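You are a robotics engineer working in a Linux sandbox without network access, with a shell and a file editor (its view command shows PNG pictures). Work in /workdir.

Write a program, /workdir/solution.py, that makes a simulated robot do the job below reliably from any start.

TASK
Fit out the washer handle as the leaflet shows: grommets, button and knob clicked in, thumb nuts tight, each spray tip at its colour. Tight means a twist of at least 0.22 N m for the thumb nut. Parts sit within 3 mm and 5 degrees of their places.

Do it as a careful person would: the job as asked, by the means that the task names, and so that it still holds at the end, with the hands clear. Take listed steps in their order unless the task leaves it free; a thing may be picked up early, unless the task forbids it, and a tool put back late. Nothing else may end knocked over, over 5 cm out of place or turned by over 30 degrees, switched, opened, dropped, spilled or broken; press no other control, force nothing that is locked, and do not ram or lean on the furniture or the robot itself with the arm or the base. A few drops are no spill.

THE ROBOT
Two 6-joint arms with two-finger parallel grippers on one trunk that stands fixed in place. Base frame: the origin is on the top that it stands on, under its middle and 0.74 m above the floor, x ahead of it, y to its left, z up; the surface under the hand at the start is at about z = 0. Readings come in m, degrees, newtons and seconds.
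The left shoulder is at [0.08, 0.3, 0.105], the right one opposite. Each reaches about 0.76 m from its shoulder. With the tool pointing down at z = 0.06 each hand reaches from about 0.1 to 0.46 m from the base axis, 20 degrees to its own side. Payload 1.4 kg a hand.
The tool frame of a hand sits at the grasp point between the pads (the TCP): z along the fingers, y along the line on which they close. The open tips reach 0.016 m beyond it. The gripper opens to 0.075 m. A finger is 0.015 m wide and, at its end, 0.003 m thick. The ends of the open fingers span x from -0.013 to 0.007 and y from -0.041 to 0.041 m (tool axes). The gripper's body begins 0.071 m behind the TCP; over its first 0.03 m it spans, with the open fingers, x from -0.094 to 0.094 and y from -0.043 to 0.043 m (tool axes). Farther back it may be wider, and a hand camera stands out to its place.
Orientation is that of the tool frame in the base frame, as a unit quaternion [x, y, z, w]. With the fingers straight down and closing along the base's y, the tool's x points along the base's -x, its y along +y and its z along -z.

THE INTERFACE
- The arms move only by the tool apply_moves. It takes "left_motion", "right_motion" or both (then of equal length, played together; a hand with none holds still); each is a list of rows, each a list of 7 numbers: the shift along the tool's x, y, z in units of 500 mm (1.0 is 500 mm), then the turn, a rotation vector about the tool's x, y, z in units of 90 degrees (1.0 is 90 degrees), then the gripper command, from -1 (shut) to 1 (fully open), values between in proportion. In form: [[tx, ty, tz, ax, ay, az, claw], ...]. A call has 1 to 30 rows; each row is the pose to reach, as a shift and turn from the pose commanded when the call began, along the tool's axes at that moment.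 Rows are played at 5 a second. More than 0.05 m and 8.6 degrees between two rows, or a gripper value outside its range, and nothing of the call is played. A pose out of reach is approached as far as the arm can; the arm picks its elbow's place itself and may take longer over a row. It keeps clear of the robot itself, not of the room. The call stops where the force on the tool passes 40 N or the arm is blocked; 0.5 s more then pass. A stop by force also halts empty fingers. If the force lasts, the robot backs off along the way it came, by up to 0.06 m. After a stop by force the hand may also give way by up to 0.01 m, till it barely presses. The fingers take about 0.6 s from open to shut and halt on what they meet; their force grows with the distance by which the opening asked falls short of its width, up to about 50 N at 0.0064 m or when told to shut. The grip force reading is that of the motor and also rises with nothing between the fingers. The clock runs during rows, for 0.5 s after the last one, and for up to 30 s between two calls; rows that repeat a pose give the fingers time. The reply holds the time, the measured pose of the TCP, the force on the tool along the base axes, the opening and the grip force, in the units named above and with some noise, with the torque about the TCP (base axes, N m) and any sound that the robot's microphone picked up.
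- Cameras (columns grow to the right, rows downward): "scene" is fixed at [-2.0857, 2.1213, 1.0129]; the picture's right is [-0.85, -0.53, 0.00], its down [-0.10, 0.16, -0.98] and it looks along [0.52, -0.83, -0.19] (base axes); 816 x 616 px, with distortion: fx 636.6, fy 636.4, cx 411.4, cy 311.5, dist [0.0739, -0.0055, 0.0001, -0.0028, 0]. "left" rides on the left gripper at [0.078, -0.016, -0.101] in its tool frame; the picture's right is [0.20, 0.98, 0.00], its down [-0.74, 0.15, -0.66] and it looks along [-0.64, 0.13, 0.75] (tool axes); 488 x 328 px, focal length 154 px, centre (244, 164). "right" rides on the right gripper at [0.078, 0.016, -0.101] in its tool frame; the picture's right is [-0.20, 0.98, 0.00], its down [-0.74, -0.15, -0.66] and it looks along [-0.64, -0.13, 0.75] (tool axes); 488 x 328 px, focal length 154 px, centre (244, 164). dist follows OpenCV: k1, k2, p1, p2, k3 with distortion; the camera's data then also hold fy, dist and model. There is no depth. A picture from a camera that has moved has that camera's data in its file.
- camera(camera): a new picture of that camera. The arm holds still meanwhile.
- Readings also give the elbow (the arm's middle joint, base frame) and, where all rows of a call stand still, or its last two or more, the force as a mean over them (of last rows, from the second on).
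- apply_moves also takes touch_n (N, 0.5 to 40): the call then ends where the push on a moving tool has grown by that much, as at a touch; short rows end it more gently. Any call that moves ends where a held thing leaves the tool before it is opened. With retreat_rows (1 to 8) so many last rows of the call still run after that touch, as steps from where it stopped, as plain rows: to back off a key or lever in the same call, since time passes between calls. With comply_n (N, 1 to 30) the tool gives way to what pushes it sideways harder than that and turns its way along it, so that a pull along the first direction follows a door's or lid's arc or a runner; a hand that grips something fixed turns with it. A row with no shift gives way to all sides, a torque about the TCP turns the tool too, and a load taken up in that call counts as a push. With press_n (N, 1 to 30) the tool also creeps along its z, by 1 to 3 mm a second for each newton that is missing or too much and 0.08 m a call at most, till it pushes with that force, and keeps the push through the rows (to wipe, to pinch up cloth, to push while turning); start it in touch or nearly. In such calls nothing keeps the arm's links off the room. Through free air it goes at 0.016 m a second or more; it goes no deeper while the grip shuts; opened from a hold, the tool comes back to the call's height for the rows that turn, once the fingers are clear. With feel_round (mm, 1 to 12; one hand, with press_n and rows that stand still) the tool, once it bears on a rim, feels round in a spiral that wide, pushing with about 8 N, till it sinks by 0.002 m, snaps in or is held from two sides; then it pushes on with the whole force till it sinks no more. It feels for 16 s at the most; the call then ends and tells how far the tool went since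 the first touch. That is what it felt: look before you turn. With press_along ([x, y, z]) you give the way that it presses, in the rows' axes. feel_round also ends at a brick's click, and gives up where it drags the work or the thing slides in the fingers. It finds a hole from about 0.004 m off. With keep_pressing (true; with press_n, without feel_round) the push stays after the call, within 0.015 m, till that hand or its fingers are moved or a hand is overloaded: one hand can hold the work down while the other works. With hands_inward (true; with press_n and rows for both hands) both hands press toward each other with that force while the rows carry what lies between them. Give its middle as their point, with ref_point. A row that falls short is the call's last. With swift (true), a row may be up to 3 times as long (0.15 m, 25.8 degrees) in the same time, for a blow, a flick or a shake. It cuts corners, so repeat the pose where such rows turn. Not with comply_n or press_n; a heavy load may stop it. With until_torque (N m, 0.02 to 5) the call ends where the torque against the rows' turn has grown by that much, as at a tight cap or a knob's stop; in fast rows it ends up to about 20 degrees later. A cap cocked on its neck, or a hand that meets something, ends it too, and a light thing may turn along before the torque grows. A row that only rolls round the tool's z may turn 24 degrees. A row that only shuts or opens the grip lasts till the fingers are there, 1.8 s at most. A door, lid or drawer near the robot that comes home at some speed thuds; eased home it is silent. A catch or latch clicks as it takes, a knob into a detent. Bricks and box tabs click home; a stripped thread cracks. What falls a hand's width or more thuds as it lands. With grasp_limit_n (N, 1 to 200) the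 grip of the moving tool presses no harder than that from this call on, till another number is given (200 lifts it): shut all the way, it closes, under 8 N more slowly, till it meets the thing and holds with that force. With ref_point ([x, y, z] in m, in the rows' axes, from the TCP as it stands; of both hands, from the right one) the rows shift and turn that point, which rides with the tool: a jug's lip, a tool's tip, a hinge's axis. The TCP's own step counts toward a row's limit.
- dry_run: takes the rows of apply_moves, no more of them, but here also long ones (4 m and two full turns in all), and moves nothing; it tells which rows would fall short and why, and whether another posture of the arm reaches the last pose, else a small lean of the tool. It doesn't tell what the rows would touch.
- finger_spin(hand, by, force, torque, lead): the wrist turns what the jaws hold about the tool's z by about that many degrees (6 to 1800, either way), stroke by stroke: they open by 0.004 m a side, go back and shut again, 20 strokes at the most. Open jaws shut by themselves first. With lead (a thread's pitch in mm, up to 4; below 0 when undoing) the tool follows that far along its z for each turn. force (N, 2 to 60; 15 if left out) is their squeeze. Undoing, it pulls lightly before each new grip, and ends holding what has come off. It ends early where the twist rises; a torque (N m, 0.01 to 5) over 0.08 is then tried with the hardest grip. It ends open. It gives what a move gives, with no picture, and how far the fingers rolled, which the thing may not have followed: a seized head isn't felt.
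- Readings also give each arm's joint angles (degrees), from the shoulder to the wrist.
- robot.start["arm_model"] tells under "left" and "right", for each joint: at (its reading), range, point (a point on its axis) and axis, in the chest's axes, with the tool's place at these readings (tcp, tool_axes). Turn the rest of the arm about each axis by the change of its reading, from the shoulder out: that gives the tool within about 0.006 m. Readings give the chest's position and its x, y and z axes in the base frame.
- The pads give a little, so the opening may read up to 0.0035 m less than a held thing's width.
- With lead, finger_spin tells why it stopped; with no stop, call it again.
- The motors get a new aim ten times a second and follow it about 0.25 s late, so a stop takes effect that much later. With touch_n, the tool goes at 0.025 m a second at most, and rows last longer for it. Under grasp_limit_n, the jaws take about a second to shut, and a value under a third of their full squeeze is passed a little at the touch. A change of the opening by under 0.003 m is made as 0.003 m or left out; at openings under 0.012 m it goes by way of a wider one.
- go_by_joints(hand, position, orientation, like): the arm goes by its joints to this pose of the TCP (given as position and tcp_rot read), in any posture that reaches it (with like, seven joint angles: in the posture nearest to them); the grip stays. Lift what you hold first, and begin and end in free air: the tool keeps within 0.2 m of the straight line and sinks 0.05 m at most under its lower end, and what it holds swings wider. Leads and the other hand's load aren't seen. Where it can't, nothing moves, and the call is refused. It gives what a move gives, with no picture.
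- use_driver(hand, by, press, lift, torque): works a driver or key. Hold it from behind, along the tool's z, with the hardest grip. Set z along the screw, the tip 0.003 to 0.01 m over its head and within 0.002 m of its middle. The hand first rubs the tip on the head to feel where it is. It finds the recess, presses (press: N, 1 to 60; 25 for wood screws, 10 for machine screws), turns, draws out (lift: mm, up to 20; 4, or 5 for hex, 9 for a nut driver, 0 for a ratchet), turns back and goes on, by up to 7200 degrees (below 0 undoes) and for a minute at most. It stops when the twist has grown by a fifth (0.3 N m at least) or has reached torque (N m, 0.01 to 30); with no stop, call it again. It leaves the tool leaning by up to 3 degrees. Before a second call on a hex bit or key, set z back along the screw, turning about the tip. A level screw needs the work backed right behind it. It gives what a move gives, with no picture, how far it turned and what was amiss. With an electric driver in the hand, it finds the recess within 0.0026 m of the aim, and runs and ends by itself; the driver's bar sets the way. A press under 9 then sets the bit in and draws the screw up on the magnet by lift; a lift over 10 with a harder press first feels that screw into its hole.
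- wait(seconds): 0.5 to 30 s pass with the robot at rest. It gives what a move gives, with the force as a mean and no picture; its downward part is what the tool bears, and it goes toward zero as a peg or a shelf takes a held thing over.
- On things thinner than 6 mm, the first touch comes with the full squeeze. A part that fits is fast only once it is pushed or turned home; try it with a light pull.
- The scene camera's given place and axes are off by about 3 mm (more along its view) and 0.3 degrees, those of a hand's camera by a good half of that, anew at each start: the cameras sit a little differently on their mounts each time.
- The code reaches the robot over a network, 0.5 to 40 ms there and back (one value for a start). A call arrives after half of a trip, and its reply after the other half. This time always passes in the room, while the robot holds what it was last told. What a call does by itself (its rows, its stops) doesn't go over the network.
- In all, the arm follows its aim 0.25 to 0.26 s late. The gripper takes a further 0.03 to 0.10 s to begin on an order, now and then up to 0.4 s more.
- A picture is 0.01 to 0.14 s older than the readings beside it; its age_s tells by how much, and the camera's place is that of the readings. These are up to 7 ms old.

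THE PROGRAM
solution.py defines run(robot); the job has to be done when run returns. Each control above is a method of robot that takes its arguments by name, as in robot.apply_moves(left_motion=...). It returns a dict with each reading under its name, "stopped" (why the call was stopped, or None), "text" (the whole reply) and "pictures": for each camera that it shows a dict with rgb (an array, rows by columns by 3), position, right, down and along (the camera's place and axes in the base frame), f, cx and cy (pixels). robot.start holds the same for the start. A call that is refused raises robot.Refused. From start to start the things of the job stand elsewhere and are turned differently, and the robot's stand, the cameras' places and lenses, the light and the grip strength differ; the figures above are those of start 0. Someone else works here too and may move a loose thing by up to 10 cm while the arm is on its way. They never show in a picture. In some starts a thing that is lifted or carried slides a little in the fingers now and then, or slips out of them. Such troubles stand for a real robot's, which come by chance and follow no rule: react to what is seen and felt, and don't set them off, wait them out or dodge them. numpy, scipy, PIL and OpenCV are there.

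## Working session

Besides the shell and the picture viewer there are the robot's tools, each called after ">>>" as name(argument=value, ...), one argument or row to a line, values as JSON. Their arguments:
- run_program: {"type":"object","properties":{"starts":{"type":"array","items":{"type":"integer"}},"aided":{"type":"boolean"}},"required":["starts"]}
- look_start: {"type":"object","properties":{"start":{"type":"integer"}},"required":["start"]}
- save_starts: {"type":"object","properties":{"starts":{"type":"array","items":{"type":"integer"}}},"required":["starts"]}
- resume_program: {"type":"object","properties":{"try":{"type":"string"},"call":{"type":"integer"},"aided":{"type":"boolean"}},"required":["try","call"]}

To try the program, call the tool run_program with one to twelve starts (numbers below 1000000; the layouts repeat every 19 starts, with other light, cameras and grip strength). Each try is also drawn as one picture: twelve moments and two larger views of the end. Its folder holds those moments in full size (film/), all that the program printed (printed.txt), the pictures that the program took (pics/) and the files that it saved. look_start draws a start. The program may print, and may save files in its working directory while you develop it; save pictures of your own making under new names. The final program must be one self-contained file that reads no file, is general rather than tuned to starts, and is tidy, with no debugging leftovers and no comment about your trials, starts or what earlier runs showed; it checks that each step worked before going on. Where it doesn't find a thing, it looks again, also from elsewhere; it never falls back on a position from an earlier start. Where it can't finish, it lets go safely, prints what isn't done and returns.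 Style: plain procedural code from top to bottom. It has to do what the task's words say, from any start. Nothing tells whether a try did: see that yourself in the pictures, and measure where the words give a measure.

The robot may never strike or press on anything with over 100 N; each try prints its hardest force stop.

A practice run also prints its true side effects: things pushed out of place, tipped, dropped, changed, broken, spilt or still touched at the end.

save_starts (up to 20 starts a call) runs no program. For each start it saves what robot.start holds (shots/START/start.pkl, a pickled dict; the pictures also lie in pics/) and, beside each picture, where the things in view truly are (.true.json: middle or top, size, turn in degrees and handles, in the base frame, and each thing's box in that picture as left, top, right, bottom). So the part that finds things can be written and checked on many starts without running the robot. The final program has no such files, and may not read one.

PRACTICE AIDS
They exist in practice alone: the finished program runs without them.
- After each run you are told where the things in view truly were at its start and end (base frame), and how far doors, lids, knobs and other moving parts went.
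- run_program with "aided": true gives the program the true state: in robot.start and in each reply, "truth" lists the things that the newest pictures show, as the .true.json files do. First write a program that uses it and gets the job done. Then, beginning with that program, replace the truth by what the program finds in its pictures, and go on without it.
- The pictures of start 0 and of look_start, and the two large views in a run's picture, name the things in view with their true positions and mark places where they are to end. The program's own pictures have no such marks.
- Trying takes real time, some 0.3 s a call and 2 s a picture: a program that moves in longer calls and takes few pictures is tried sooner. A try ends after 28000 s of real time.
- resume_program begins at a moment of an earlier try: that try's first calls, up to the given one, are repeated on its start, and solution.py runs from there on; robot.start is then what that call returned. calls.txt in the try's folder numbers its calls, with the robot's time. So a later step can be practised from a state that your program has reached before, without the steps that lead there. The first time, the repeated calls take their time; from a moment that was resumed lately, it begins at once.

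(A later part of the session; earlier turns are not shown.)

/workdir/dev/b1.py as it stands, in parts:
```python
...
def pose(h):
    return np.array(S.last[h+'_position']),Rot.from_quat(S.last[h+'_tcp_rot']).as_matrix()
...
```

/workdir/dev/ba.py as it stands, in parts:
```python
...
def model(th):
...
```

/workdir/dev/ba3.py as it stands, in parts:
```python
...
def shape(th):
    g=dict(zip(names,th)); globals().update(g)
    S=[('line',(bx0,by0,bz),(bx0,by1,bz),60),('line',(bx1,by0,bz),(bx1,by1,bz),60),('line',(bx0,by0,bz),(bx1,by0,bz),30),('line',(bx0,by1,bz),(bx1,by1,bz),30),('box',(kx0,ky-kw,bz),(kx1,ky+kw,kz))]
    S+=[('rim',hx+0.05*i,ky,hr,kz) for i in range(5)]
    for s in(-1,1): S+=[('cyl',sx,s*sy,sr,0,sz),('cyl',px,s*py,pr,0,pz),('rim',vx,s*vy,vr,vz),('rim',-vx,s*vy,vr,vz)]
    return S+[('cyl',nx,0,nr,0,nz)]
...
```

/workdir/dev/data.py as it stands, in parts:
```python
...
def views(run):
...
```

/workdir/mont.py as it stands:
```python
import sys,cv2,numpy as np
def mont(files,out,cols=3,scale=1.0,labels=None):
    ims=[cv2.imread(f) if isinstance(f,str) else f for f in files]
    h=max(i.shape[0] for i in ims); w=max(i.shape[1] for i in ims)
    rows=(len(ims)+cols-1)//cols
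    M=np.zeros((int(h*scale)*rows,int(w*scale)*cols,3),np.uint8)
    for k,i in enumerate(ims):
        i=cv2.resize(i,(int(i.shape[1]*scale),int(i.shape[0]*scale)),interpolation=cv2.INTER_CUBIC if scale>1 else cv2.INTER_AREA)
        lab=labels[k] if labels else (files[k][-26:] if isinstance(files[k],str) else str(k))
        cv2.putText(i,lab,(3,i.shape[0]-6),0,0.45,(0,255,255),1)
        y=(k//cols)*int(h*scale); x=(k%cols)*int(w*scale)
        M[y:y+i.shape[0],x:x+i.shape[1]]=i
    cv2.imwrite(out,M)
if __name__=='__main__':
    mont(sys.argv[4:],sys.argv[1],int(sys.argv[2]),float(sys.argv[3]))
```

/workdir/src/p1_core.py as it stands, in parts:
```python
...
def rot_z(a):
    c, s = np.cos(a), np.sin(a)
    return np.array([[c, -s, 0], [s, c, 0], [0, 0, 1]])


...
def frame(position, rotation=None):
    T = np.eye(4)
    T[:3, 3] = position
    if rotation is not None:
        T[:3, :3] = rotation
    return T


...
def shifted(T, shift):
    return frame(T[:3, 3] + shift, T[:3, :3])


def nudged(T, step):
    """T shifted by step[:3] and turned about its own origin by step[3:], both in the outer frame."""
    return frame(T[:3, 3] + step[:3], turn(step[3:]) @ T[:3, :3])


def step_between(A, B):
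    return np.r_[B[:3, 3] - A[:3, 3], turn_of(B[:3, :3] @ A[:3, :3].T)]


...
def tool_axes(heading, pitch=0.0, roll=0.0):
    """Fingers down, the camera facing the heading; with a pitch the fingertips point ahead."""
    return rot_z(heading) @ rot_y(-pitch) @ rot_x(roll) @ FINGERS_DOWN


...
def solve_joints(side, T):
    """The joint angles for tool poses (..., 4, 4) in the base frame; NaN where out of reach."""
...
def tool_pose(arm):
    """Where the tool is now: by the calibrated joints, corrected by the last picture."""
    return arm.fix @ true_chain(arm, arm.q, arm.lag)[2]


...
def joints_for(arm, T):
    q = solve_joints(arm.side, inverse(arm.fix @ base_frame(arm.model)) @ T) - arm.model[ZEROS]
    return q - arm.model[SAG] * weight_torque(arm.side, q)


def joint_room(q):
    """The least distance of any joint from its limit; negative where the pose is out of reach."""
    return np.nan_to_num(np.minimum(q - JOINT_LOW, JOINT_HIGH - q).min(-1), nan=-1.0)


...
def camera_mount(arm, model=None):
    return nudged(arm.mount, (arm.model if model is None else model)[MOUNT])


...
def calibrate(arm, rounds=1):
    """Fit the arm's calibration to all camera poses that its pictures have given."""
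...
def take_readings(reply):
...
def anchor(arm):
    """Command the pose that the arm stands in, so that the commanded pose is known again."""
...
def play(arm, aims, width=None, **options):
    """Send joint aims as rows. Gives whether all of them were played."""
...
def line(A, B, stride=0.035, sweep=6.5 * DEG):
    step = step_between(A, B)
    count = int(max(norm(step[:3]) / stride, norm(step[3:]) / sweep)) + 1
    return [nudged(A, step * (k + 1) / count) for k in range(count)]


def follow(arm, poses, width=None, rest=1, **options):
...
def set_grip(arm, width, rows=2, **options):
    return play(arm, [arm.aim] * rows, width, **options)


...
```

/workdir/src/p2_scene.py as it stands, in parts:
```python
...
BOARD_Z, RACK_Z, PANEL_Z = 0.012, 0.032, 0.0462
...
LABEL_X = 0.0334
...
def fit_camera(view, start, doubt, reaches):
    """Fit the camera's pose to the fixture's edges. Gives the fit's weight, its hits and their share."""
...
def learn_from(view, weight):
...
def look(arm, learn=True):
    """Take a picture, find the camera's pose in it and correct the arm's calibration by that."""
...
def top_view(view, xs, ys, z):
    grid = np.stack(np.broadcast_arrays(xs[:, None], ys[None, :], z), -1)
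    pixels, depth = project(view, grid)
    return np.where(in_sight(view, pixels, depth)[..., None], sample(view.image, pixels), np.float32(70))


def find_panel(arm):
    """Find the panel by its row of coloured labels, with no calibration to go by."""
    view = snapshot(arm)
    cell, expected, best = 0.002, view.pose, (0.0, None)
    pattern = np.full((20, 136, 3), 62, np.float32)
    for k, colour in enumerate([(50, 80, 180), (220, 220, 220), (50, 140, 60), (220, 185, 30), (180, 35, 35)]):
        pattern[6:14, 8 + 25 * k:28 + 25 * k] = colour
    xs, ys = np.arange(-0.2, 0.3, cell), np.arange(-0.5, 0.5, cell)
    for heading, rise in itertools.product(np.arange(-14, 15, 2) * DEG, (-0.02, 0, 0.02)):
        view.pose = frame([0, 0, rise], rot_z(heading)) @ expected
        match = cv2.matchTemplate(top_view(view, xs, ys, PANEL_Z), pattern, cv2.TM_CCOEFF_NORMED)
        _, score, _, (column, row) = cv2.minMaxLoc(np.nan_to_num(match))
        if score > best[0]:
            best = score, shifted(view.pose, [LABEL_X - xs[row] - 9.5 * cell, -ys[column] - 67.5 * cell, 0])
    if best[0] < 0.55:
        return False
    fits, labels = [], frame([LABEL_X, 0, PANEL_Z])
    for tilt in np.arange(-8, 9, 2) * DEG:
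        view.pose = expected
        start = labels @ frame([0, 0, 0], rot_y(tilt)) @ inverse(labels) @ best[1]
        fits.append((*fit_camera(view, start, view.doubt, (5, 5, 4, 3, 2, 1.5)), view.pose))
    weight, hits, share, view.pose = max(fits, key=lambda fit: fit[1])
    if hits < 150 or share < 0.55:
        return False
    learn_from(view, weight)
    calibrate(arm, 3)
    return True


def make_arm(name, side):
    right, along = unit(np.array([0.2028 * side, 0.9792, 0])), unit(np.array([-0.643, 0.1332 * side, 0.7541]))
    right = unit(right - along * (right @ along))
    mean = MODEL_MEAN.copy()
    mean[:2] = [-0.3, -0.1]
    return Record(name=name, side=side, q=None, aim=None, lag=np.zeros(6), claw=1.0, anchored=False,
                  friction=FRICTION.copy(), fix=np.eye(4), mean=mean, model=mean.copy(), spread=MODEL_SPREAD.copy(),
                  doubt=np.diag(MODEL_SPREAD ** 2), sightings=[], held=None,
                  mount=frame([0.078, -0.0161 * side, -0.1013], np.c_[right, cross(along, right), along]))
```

```bash
cd /workdir; cat > dev/harness.py <<'E'
import pickle, time, os, sys, traceback, numpy as np, cv2
np.set_printoptions(precision=4,suppress=True,linewidth=200)
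class Recorder:
    """Logs calls and replies; keeps truth aside."""
    def __init__(s,robot):
        s.r=robot; s.Refused=robot.Refused; s.start=robot.start; s.log=[('start',{},s.pack(robot.start))]; s.truths=[]; s.note(robot.start); s.cpu=time.process_time()
    def note(s,r):
        t=r.get('truth')
        if t: s.truths.append(t['things'] if isinstance(t,dict) else t)
    def pack(s,r):
        r=dict(r)
        if r.get('pictures'): r['pictures']={k:dict(p,rgb=cv2.imencode('.png',p['rgb'])[1]) for k,p in r['pictures'].items()}
        return r
    def __getattr__(s,name):
        def f(**k):
            try: r=getattr(s.r,name)(**k)
            except s.Refused as e:
                s.log.append((name,k,{'refused':str(e)})); raise
            s.log.append((name,k,s.pack(r))); s.note(r); return r
        return f
    def dump(s): pickle.dump(s.log,open('log.pkl','wb'))
def unpack(r):
    r=dict(r)
    if r.get('pictures'): r['pictures']={k:dict(p,rgb=cv2.imdecode(p['rgb'],1)) for k,p in r['pictures'].items()}
    return r
class Replay:
    class Refused(Exception): pass
    class End(BaseException): pass
    def __init__(s,run,stop=None):
        s.log=pickle.load(open(f'/workdir/runs/{run}/log.pkl','rb')); s.start=unpack(s.log[0][2]); s.i=0; s.stop=stop or len(s.log); s.truths=[]
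        Recorder.note(s,s.start)
    def __getattr__(s,name):
        def f(**k):
            s.i+=1
            if s.i>=s.stop: raise s.End()
            n,k0,r=s.log[s.i]
            if n!=name: print('DIVERGED',s.i,n,name); raise s.End()
            if 'refused' in r: raise s.Refused(r['refused'])
            Recorder.note(s,r); return unpack(r)
        return f
def library(g):
    import glob
    for f in sorted(glob.glob('/workdir/src/p*.py')): exec(compile(open(f).read(),f,'exec'),g)
def slim(view):
    d={k:v for k,v in vars(view).items() if k not in('arm','image') and not k.startswith('_')}
    d['name']=view.arm.name; d['png']=cv2.imencode('.png',view.image.astype('u1'))[1]; d['free']=cv2.imencode('.png',view.free.astype('u1'))[1]; d.pop('maps',None)
    return d
def fat(d):
    from types import SimpleNamespace as R
    v=R(**d); v.image=cv2.imdecode(v.png,1).astype('f4'); v.free=cv2.imdecode(v.free,0)>0; v.arm=R(name=v.name,side=1 if v.name=='left' else -1); return v
def load_views(run): return [fat(d) for d in pickle.load(open(f'/workdir/runs/{run}/views.pkl','rb'))]
def up(im): return np.ascontiguousarray(im[::-1,::-1,::-1]).astype('u1')
E
cat > exp.sh <<'E'
#!/bin/bash
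# exp.sh dev/eN.py : make solution.py run an experiment with the library
cat > /workdir/solution.py <<F
import sys; sys.path.insert(0,'/workdir/dev')
from harness import *
library(globals())
exec(compile(open('/workdir/dev/aid.py').read(),'aid.py','exec'))
exec(compile(open('/workdir/$1').read(),'$1','exec'))
def run(robot):
    r=Recorder(robot)
    try: experiment(r)
    except Exception: print(traceback.format_exc()[-1500:])
    finally:
        r.dump(); pickle.dump([slim(v) for v in job.views],open('views.pkl','wb')); print('cpu',round(time.process_time()-r.cpu,1))
F
E
chmod +x exp.sh
cat > dev/aid.py <<'E'
_snapshot=snapshot
def snapshot(arm):
    n=len(job.robot.truths); v=_snapshot(arm); v.truth=job.robot.truths[-1] if len(job.robot.truths)>n else None
    v.call=len(job.robot.log)-1; v.tag=getattr(job,'tag',''); v.tool=tool_pose(arm); v.mount=camera_mount(arm); v.handle=truth_raw('washer handle')[:1]; return v
def truth_raw(name):
    for t in job.robot.truths[::-1]:
        o=[x for x in t if x['name']==name]
        if o: return o
    return []
def to_work(p,h=None):
    h=h or truth_raw('washer handle')[0]
    return rot_z(-(h['yaw']+90)*DEG)@(np.array(p)-[h['centre'][0],h['centre'][1],0])+[0.024,0,0]
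def truth(name):
    return [dict(t,at=to_work(t['centre'])) for t in truth_raw(name)]
E
cat > src/p3_start.py <<'E'
def free_of_hand(view):
    mask = np.zeros(view.image.shape[:2], np.uint8)
    mask[2:-2, 2:-2] = 1
    outline = np.array([[197, 126], [204, 130], [196, 200], [186, 238], [240, 240], [250, 222], [270, 222], [278, 150], [286, 142], [345, 205], [366, 248], [330, 300], [290, 330], [165, 330], [105, 208], [180, 150]])
    if view.width < 0.07:
        outline = np.array([[190, 125], [290, 135], [345, 205], [366, 248], [330, 300], [290, 330], [165, 330], [105, 208]])
    if view.arm.side < 0:
        outline = outline * [-1, 1] + [487, 0]
    return cv2.fillPoly(mask, [outline], 0) > 0


def begin(robot):
    job.robot, job.views, job.mounted = robot, [], []
    job.left, job.right = job.arms = make_arm("left", 1), make_arm("right", -1)
    take_readings(robot.start)
    for arm in job.arms:
        anchor(arm)
E
cat > dev/e4.py <<'E'
def go(arm,p,R,**k):
    T=frame(p,R)
    if joint_room(joints_for(arm,T))<0: print('unreachable',p); return False
    return follow(arm,line(tool_pose(arm),T),rest=2,**k)
def base_go(arm,p,R):
    q=solve_joints(arm.side,frame(p,R)); play(arm,[q,q,q])
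def startup(robot):
    begin(robot); L,R=job.arms
    base_go(L,[0.36,0.3,0.15],tool_axes(0,5*DEG)); base_go(R,[0.3,-0.35,0.15],tool_axes(0,5*DEG))
    base_go(L,[0.30,0.15,0.15],tool_axes(-20*DEG,3*DEG))
    print('panel',find_panel(L))
    for arm in (L,R):
        s=arm.side
        if arm is R:
            R.mean[:6]=R.model[:6]=L.model[:6]; R.mean[5]=R.model[5]=0
            for y in np.arange(-0.08,-0.35,-0.02):
                T=frame([-0.03,y,0.14],tool_axes(35*DEG,12*DEG))
                if joint_room(joints_for(R,T))>5*DEG: break
            follow(R,line(tool_pose(R),T),rest=2); print('panel',find_panel(R))
        for x,y,z,h,p,r in [(0.0,0.10,0.12,-50,5,0),(0.03,0.12,0.12,10,15,8),(-0.03,0.2,0.11,-70,5,-8),(0.03,0.03,0.11,-20,20,0),(0.04,0.22,0.13,-30,-5,0),(-0.04,0.14,0.11,0,15,0)]:
            if go(arm,[x,y*s,z],tool_axes(h*s*DEG,p*DEG,r*s*DEG)):
                e=tool_pose(arm); v=look(arm); print(arm.name,v.fitted,(step_between(e,tool_pose(arm))*[1e3,1e3,1e3,57,57,57]).round(1),(step_between(frame([x,y*s,z],tool_axes(h*s*DEG,p*DEG,r*s*DEG)),tool_pose(arm))*[1e3,1e3,1e3,57,57,57]).round(1))
        if arm is L: go(L,[0.0,0.36,0.15],tool_axes(0,10*DEG))
    go(R,[0.0,-0.36,0.15],tool_axes(0,10*DEG))
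    return L,R
def experiment(robot):
    L,R=startup(robot)
    for arm in (L,R):
        job.tag='open'
        go(arm,[0.0,0.3*arm.side,0.15],tool_axes(0,-25*DEG))
        for w in (0.075,0.055,0.035,0.02,0.0):
            set_grip(arm,w,4); look(arm)
        set_grip(arm,0.075,4)
    job.tag='other'
    go(R,[0.0,-0.15,0.15],tool_axes(60*DEG,15*DEG))
    for h,p in [(0,10),(-45,10),(-90,10),(60,10)]:
        go(L,[0.0,0.02,0.13],tool_axes(h*DEG,p*DEG)) if h>-40 and h<30 else go(L,[0.0,0.04,0.13],tool_axes(h*DEG,0))
        v=look(L); v.other=tool_pose(R); v=look(R); v.other=tool_pose(L)
    set_grip(L,0.0,4); go(L,[0.0,0.04,0.13],tool_axes(0,0)); look(L); v=look(R); v.other=tool_pose(L)
    print(L.friction/DEG,L.model,R.model)
E
./exp.sh dev/e4.py; sed -i 's/^    job.tag=.other.$/    job.tag="other"/' dev/e4.py
```

```text
(no output)
```

>>> run_program(
  starts=[3],
  aided=true,
)

```text
start 3: the program ran to its end; ended at 75 s after 68 calls; force stops 0; side effects: none; picture: runs/007_start3/film.png
truly, at the start (base frame, m): washer handle middle [0.339, -0.01, 0.037], turned -90.0 degrees; spray tip middle [0.296, -0.327, 0.032], turned 86.0 degrees; spray tip middle [0.41, -0.35, 0.033], turned -90.0 degrees; spray tip middle [0.36, -0.35, 0.033], turned -90.0 degrees; hose hook middle [0.253, 0.25, 0.04], turned -90.0 degrees; gun holder middle [0.403, 0.249, 0.038], turned 84.0 degrees; tip cleaner middle [0.383, -0.387, 0.033], turned 9.0 degrees; grommet middle [0.335, -0.27, 0.02], turned -90.0 degrees; grommet middle [0.395, -0.27, 0.02], turned -90.0 degrees; grommet middle [0.455, -0.27, 0.02], turned -90.0 degrees; thumb nut middle [0.15, 0.276, 0.009], turned 175.0 degrees; thumb nut middle [0.29, 0.33, 0.021], turned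 -90.0 degrees; stop button middle [0.31, 0.418, 0.024], turned -35.0 degrees; soap knob middle [0.425, 0.381, 0.021], turned -4.0 degrees; orange t-shirt middle [0.616, -0.384, 0.046], its own corners (two of the hem, then the upper outer ends) [[0.518, -0.341, 0.002], [0.55, -0.36, 0.001], [0.52, -0.424, 0.03], [0.52, -0.409, 0.004]], the middle of its top edge [0.675, -0.405, 0.079], 12% lying open; handle board middle [0.335, -0.01, 0.016], turned -90.0 degrees
truly, at the end (base frame, m): washer handle middle [0.339, -0.01, 0.037], turned -90.0 degrees; spray tip middle [0.296, -0.327, 0.032], turned 86.0 degrees; hose hook middle [0.253, 0.25, 0.04], turned -90.0 degrees; gun holder middle [0.403, 0.249, 0.038], turned 84.0 degrees; grommet middle [0.395, -0.27, 0.02], turned -90.0 degrees; grommet middle [0.455, -0.27, 0.02], turned -90.0 degrees; thumb nut middle [0.15, 0.276, 0.009], turned 175.0 degrees; thumb nut middle [0.29, 0.33, 0.021], turned -90.0 degrees; stop button middle [0.31, 0.418, 0.024], turned -35.0 degrees; soap knob middle [0.425, 0.381, 0.021], turned -4.0 degrees; handle board middle [0.335, -0.01, 0.016], turned -90.0 degrees; handle panel leaflet middle [0.615, -0.01, 0.133], turned -90.0 degrees; orange t-shirt middle [0.616, -0.384, 0.046], its own corners (two of the hem, then the upper outer ends) [[0.518, -0.341, 0.002], [0.55, -0.36, 0.001], [0.52, -0.424, 0.03], [0.52, -0.409, 0.004]], the middle of its top edge [0.675, -0.405, 0.079], 12% lying open; dish middle [0.11, -0.135, -0.179], turned -180.0 degrees; mat middle [0.195, -0.33, -0.205], turned -180.0 degrees; folded orange t-shirt middle [0.193, -0.421, -0.17], turned -179.0 degrees
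panel True
left True [ 1.6  1.7 -0.5  0.1 -0.   0.1] [ 0.2  2.5 -0.6 -0.   0.   0.2]
left True [ 0.3 -0.  -0.3  0.   0.1 -0.1] [-1.5 -1.  -0.9  0.1  0.5 -0.2]
left True [-0.3 -0.1  0.3 -0.3 -0.1  0. ] [-0.1 -1.4 -1.  -0.1  0.  -0.3]
left True [ 0.8  0.7 -1.3  0.1 -0.   0.1] [-0.7  1.9 -1.7 -0.   0.2  0.1]
unreachable [0.04, 0.22, 0.13]
left True [ 0.7  0.1  0.5 -0.  -0.  -0.1] [ 0.3 -0.5  2.2 -0.  -0.2 -0.3]
panel False
right False [ 0.7  0.5 -0.2 -0.   0.  -0. ] [-0.8  0.2 -1.  -0.2  0.2 -0. ]
right False [ 0.9  0.2  0.4  0.  -0.1 -0.1] [-0.6  0.6 -0.6 -0.1  0.2  0.1]
right False [ 0.6  0.3  0.2  0.  -0.1 -0. ] [ 0.3  1.2 -0.6 -0.2  0.3  0.1]
right False [ 0.9  0.6  0.  -0.  -0.  -0.1] [-0.8 -1.3 -1.6 -0.1  0.2  0. ]
right False [ 0.5  0.1 -0.2 -0.   0.1 -0. ] [-0.4 -1.2 -1.2 -0.1  0.3 -0.1]
right False [ 0.6  0.4  0.5  0.  -0.1 -0. ] [ 1.1  0.5  0.7  0.1 -0.1  0.1]
unreachable [0.0, 0.3, 0.15]
unreachable [0.0, -0.3, 0.15]
unreachable [0.0, 0.04, 0.13]
unreachable [0.0, 0.04, 0.13]
unreachable [0.0, 0.04, 0.13]
[0.25 0.75 0.6  0.45 0.6  0.55] [-0.3242  0.0082  0.0008  0.0038 -0.0074  0.0065 -0.     -0.0021 -0.0084 -0.0447 -0.0091 -0.0075  0.0003 -0.0011 -0.0009  0.0017 -0.0015  0.0004  0.      0.001   0.0014  0.0092  0.0268  0.    ] [-0.3543 -0.0112  0.0002  0.0018 -0.0027  0.0405  0.     -0.0013 -0.0026 -0.038   0.0267 -0.0099  0.     -0.      0.0001 -0.0002 -0.0002  0.      0.      0.0008  0.002   0.0102  0.0208 -0.    ]
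cpu 2.8
```

```bash
cd /workdir/dev; cat > t1.py <<'E'
from harness import *
sys.path.insert(0,'/workdir'); from mont import mont
import glob
F=sorted(glob.glob('/workdir/runs/007_start3/pics/*right.png'))
print(F)
V=load_views('007_start3'); print([(i,v.name,v.tag) for i,v in enumerate(V)])
mont([cv2.imread(F[1])[::-1,::-1].copy()]+[up(V[i].image) for i in(5,15,23,25,27)],'/tmp/m.png',2,1.6)
E
python t1.py
```

```text
['/workdir/runs/007_start3/pics/000_right.png', '/workdir/runs/007_start3/pics/023_right.png', '/workdir/runs/007_start3/pics/025_right.png', '/workdir/runs/007_start3/pics/028_right.png', '/workdir/runs/007_start3/pics/030_right.png', '/workdir/runs/007_start3/pics/033_right.png', '/workdir/runs/007_start3/pics/035_right.png', '/workdir/runs/007_start3/pics/037_right.png', '/workdir/runs/007_start3/pics/053_right.png', '/workdir/runs/007_start3/pics/056_right.png', '/workdir/runs/007_start3/pics/058_right.png', '/workdir/runs/007_start3/pics/060_right.png', '/workdir/runs/007_start3/pics/062_right.png', '/workdir/runs/007_start3/pics/069_right.png', '/workdir/runs/007_start3/pics/071_right.png', '/workdir/runs/007_start3/pics/073_right.png', '/workdir/runs/007_start3/pics/076_right.png', '/workdir/runs/007_start3/pics/080_right.png']
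[(0, 'left', ''), (1, 'left', ''), (2, 'left', ''), (3, 'left', ''), (4, 'left', ''), (5, 'right', ''), (6, 'right', ''), (7, 'right', ''), (8, 'right', ''), (9, 'right', ''), (10, 'right', ''), (11, 'left', 'open'), (12, 'left', 'open'), (13, 'left', 'open'), (14, 'left', 'open'), (15, 'left', 'open'), (16, 'right', 'open'), (17, 'right', 'open'), (18, 'right', 'open'), (19, 'right', 'open'), (20, 'right', 'open'), (21, 'left', 'other'), (22, 'right', 'other'), (23, 'left', 'other'), (24, 'right', 'other'), (25, 'left', 'other'), (26, 'right', 'other'), (27, 'left', 'other'), (28, 'right', 'other'), (29, 'left', 'other'), (30, 'right', 'other')]
```

View /tmp/m.png

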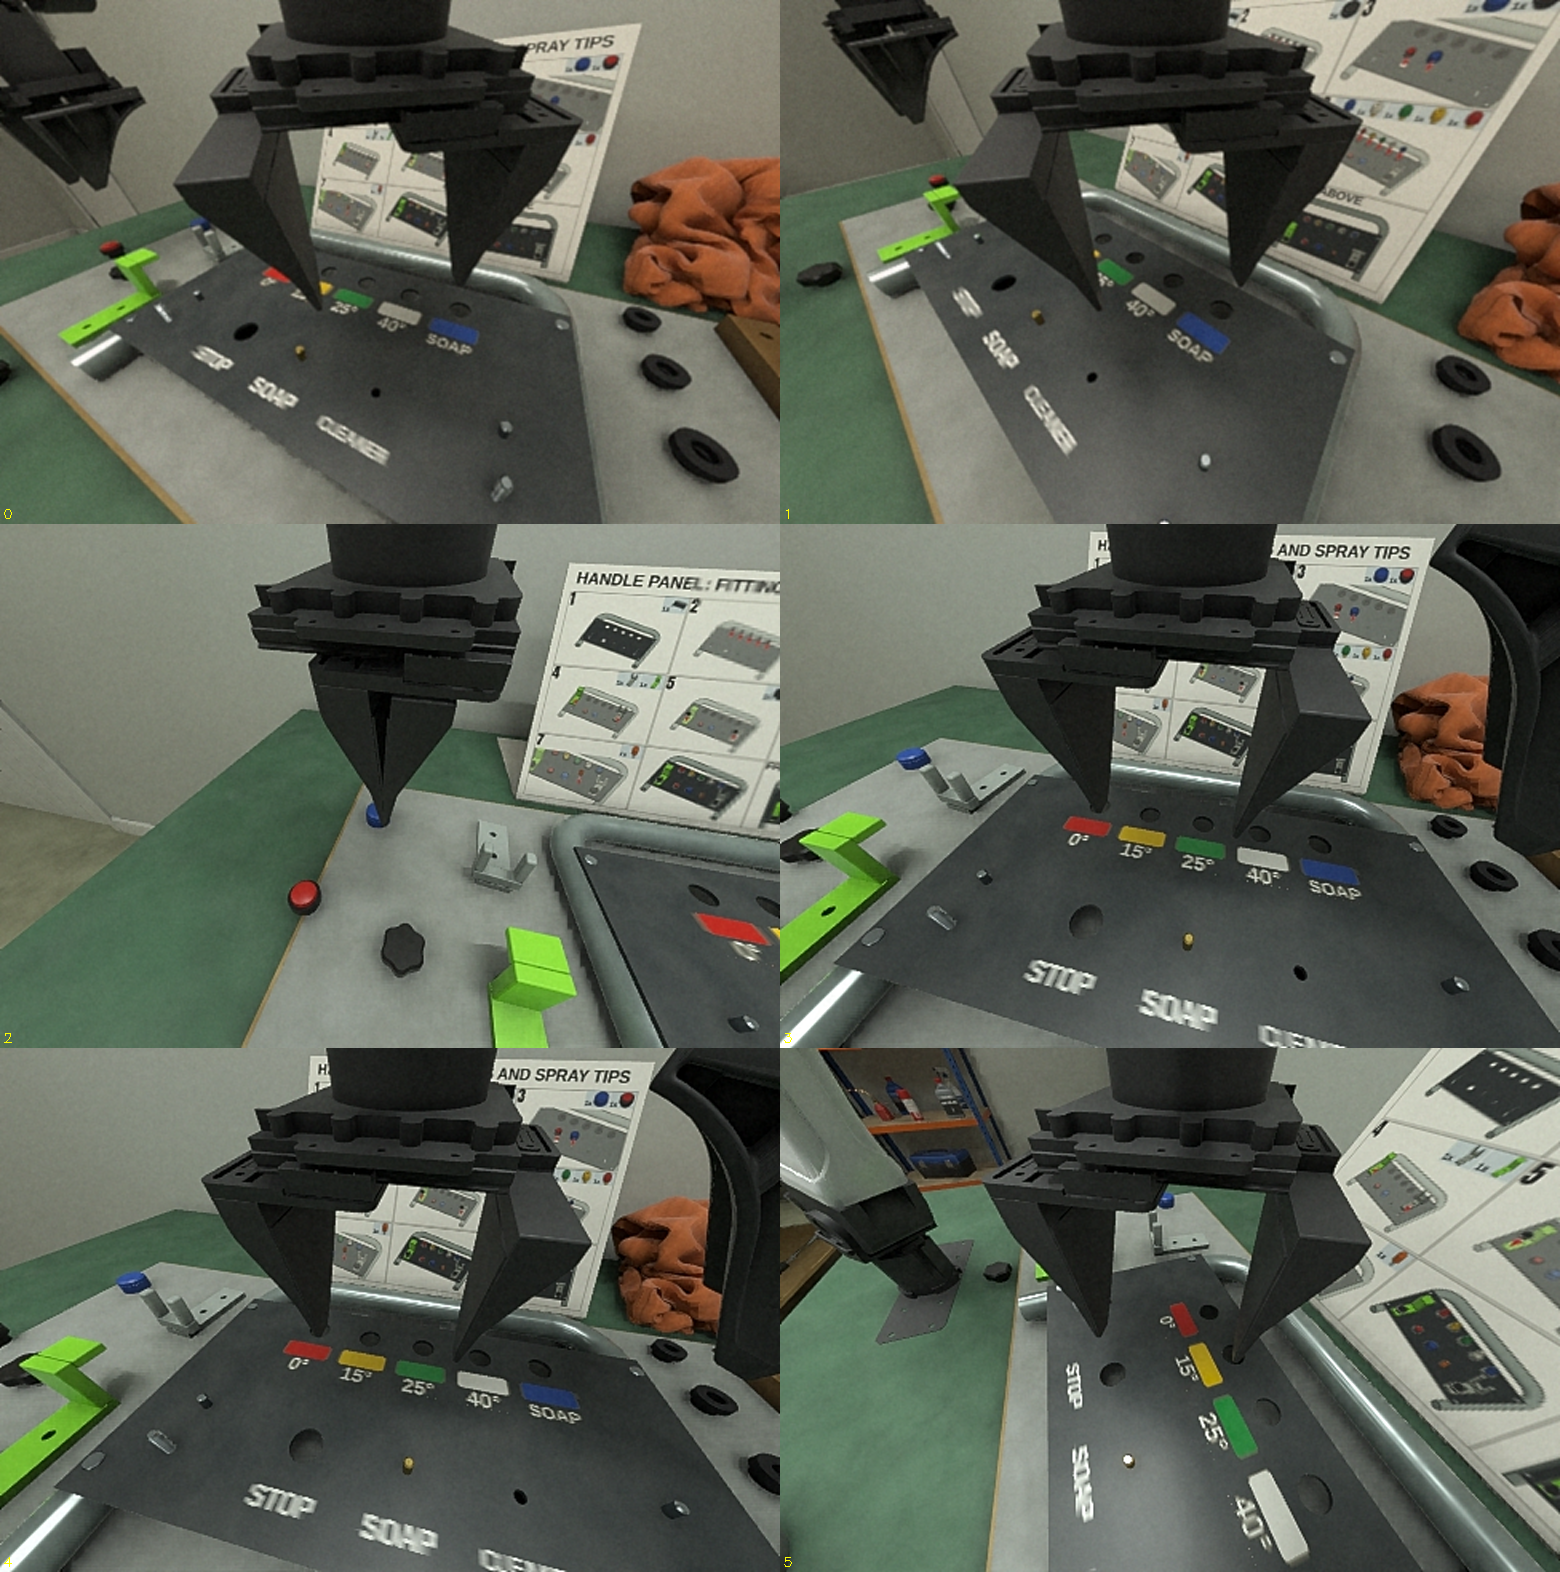

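```bash
cd /workdir; python - <<'E'
s=open('src/p2_scene.py').read()
a=s.index('def find_panel'); b=s.index('def make_arm')
s=s[:a]+'''def find_panel(arm):
    """Find the panel by its row of coloured labels, with no calibration to go by."""
    view = snapshot(arm)
    cell, expected, guesses = 0.003, view.pose, []
    pattern = np.full((14, 92, 3), 62, np.float32)
    for k, colour in enumerate([(50, 80, 180), (200, 200, 200), (50, 140, 60), (220, 185, 30), (180, 35, 35)]):
        left = round(39 + (k - 2) * 0.05 / cell)
        pattern[4:10, left:left + 14] = colour
    xs, ys = np.arange(-0.15, 0.25, cell), np.arange(-0.4, 0.4, cell)
    spread = np.array([0, 0, 0.008, 3 * DEG, 3 * DEG, 5 * DEG])
    for attempt in range(240):
        near = guesses[attempt % 4][1] if attempt >= 120 else expected
        view.pose = nudged(near, job.random.normal(size=6) * spread * (0.3 if attempt >= 120 else 1))
        match = cv2.matchTemplate(top_view(view, xs, ys, PANEL_Z), pattern, cv2.TM_CCOEFF_NORMED)
        _, score, _, (column, row) = cv2.minMaxLoc(np.nan_to_num(match))
        guesses.append((score, shifted(view.pose, [LABEL_X - xs[row] - 6.5 * cell, -ys[column] - 45.5 * cell, 0])))
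        guesses.sort(key=lambda guess: -guess[0])
    fits = []
    for _, start in guesses[:20]:
        view.pose = expected
        fits.append((*fit_camera(view, start, view.doubt, (7, 5, 5, 4, 3, 2, 1.5)), view.pose))
    weight, hits, share, view.pose = max(fits, key=lambda fit: fit[1])
    if guesses[0][0] < 0.5 or hits < 150 or share < 0.5:
        return False
    learn_from(view, weight)
    calibrate(arm, 3)
    return True


'''+s[b:]
open('src/p2_scene.py','w').write(s)
s=open('src/p3_start.py').read()
s=s.replace("    job.robot, job.views, job.mounted = robot, [], []\n","    job.robot, job.views, job.mounted, job.random = robot, [], [], np.random.default_rng(0)\n")
s=s.replace("""    if view.width < 0.07:
""","""    if view.width < 0.005:
        outline = np.array([[238, 134], [248, 134], [285, 215], [330, 250], [330, 300], [290, 330], [165, 330], [155, 250], [195, 200]])
    elif view.width < 0.07:
""")
open('src/p3_start.py','w').write(s)
s=open('dev/e4.py').read()
s=s.replace("q=solve_joints(arm.side,frame(p,R)); play(arm,[q,q,q])","q=solve_joints(arm.side,frame(p,R)); play(arm,[q,q,q],0.0)")
s=s.replace("print(arm.name,v.fitted,","print(arm.name,v.fitted) if not v.fitted else None and (")
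a=s.index('def experiment')
open('dev/su.py','w').write(s[:a])
open('dev/e4.py','w').write('''exec(open('/workdir/dev/su.py').read())
def experiment(robot):
    L,R=startup(robot)
    for arm in (L,R):
        job.tag='open'
        go(arm,[0.02,0.14*arm.side,0.12],tool_axes(-50*DEG*arm.side,-5*DEG))
        go(arm,[-0.0,0.30*arm.side,0.075],tool_axes(-90*DEG*arm.side,-5*DEG)) if arm is L else go(arm,[-0.0,-0.2,0.1],tool_axes(0,0))
        for w in (0.075,0.055,0.035,0.02,0.0):
            set_grip(arm,w,4); look(arm)
        go(arm,[0.0,0.3*arm.side,0.14],tool_axes(0,10*DEG))
    job.tag='other'
    go(R,[-0.02,-0.17,0.2],tool_axes(65*DEG,35*DEG)); set_grip(L,0.075,4)
    for h,p in [(30,10),(-10,10),(-45,10),(-90,5),(-140,0)]:
        if go(L,[-0.03,0.04,0.12],tool_axes(h*DEG,p*DEG)):
            v=look(L); v.other=tool_pose(R); v=look(R); v.other=tool_pose(L)
    go(L,[-0.03,0.04,0.12],tool_axes(0,10*DEG)); set_grip(L,0.02,4); look(L); v=look(R); v.other=tool_pose(L)
    go(R,[-0.02,-0.1,0.1],tool_axes(80*DEG,25*DEG)); v=look(R); v.other=tool_pose(L)
    go(L,[-0.03,0.04,0.12],tool_axes(-90*DEG,0)); look(L); v=look(R); v.other=tool_pose(L)
''')
E
./exp.sh dev/e4.py
```

```text
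(no output)
```

>>> run_program(
  starts=[3],
)

```text
start 3: the program ran to its end; ended at 107 s after 83 calls; force stops 0; side effects: none; picture: runs/008_start3/film.png
truly, at the start (base frame, m): washer handle middle [0.339, -0.01, 0.037], turned -90.0 degrees; spray tip middle [0.296, -0.327, 0.032], turned 86.0 degrees; spray tip middle [0.41, -0.35, 0.033], turned -90.0 degrees; spray tip middle [0.36, -0.35, 0.033], turned -90.0 degrees; hose hook middle [0.253, 0.25, 0.04], turned -90.0 degrees; gun holder middle [0.403, 0.249, 0.038], turned 84.0 degrees; tip cleaner middle [0.383, -0.387, 0.033], turned 9.0 degrees; grommet middle [0.335, -0.27, 0.02], turned -90.0 degrees; grommet middle [0.395, -0.27, 0.02], turned -90.0 degrees; grommet middle [0.455, -0.27, 0.02], turned -90.0 degrees; thumb nut middle [0.15, 0.276, 0.009], turned 175.0 degrees; thumb nut middle [0.29, 0.33, 0.021], turned -90.0 degrees; stop button middle [0.31, 0.418, 0.024], turned -35.0 degrees; soap knob middle [0.425, 0.381, 0.021], turned -4.0 degrees; orange t-shirt middle [0.616, -0.384, 0.046], its own corners (two of the hem, then the upper outer ends) [[0.518, -0.341, 0.002], [0.55, -0.36, 0.001], [0.52, -0.424, 0.03], [0.52, -0.409, 0.004]], the middle of its top edge [0.675, -0.405, 0.079], 12% lying open; handle board middle [0.335, -0.01, 0.016], turned -90.0 degrees
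truly, at the end (base frame, m): washer handle middle [0.339, -0.01, 0.037], turned -90.0 degrees; spray tip middle [0.296, -0.327, 0.032], turned 86.0 degrees; spray tip middle [0.185, -0.302, 0.029], turned 92.0 degrees; spray tip middle [0.26, -0.35, 0.033], turned -90.0 degrees; hose hook middle [0.253, 0.25, 0.04], turned -90.0 degrees; gun holder middle [0.403, 0.249, 0.038], turned 84.0 degrees; grommet middle [0.155, -0.237, 0.008], turned 156.0 degrees; grommet middle [0.275, -0.282, 0.02], turned 22.0 degrees; grommet middle [0.335, -0.27, 0.02], turned -90.0 degrees; grommet middle [0.395, -0.27, 0.02], turned -90.0 degrees; grommet middle [0.455, -0.27, 0.02], turned -90.0 degrees; thumb nut middle [0.15, 0.276, 0.009], turned 175.0 degrees; thumb nut middle [0.29, 0.33, 0.021], turned -90.0 degrees; stop button middle [0.31, 0.418, 0.024], turned -35.0 degrees; soap knob middle [0.425, 0.381, 0.021], turned -4.0 degrees; handle board middle [0.335, -0.01, 0.016], turned -90.0 degrees
panel True
unreachable [0.04, 0.22, 0.13]
panel True
right False
right False
right False
unreachable [0.02, 0.14, 0.12]
cpu 4.6
```

```bash
cd /workdir/dev; cat >> harness.py <<'E'
sys.path.insert(0,'/workdir')
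from mont import mont
def overlay(v,P,k=2,col=(255,0,255),im=None):
    if im is None: im=cv2.resize(np.ascontiguousarray(v.image[...,::-1]).astype('u1'),None,fx=k,fy=k,interpolation=cv2.INTER_CUBIC)
    Q=(P[:,:3]-v.pose[:3,3])@v.pose[:3,:3]; Q=Q[Q[:,2]>0.01]; p=((Q[:,:2]/Q[:,2:]*v.f+v.centre+0.5)*k-0.5).round().astype(int)
    p=p[(p[:,0]>=0)&(p[:,0]<im.shape[1]-1)&(p[:,1]>=0)&(p[:,1]<im.shape[0]-1)]
    im[p[:,1],p[:,0]]=col
    if k>=2: im[p[:,1]+1,p[:,0]]=col; im[p[:,1],p[:,0]+1]=col
    return im
def flip(im): return im[::-1,::-1].copy()
E
cat > t1.py <<'E'
from harness import *
library(globals())
V=load_views('008_start3'); print([(i,v.name[0],v.tag,v.fitted) for i,v in enumerate(V)])
mont([flip(overlay(V[i],FIXTURE_EDGES)) for i in(5,6,7,8)],'/tmp/m.png',2,0.8)
E
python t1.py
```

```text
[(0, 'l', '', np.True_), (1, 'l', '', np.True_), (2, 'l', '', np.True_), (3, 'l', '', np.True_), (4, 'l', '', np.True_), (5, 'r', '', np.True_), (6, 'r', '', np.False_), (7, 'r', '', np.False_), (8, 'r', '', np.True_), (9, 'r', '', np.False_), (10, 'r', '', np.True_), (11, 'l', 'open', np.True_), (12, 'l', 'open', np.True_), (13, 'l', 'open', np.True_), (14, 'l', 'open', np.True_), (15, 'l', 'open', np.True_), (16, 'r', 'open', np.False_), (17, 'r', 'open', np.False_), (18, 'r', 'open', np.False_), (19, 'r', 'open', np.False_), (20, 'r', 'open', np.False_), (21, 'l', 'other', np.True_), (22, 'r', 'other', np.False_), (23, 'l', 'other', np.True_), (24, 'r', 'other', np.False_), (25, 'l', 'other', np.True_), (26, 'r', 'other', np.False_), (27, 'l', 'other', np.True_), (28, 'r', 'other', np.False_), (29, 'l', 'other', np.True_), (30, 'r', 'other', np.False_), (31, 'l', 'other', np.True_), (32, 'r', 'other', np.False_), (33, 'r', 'other', np.False_), (34, 'l', 'other', np.True_), (35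, 'r', 'other', np.False_)]
```

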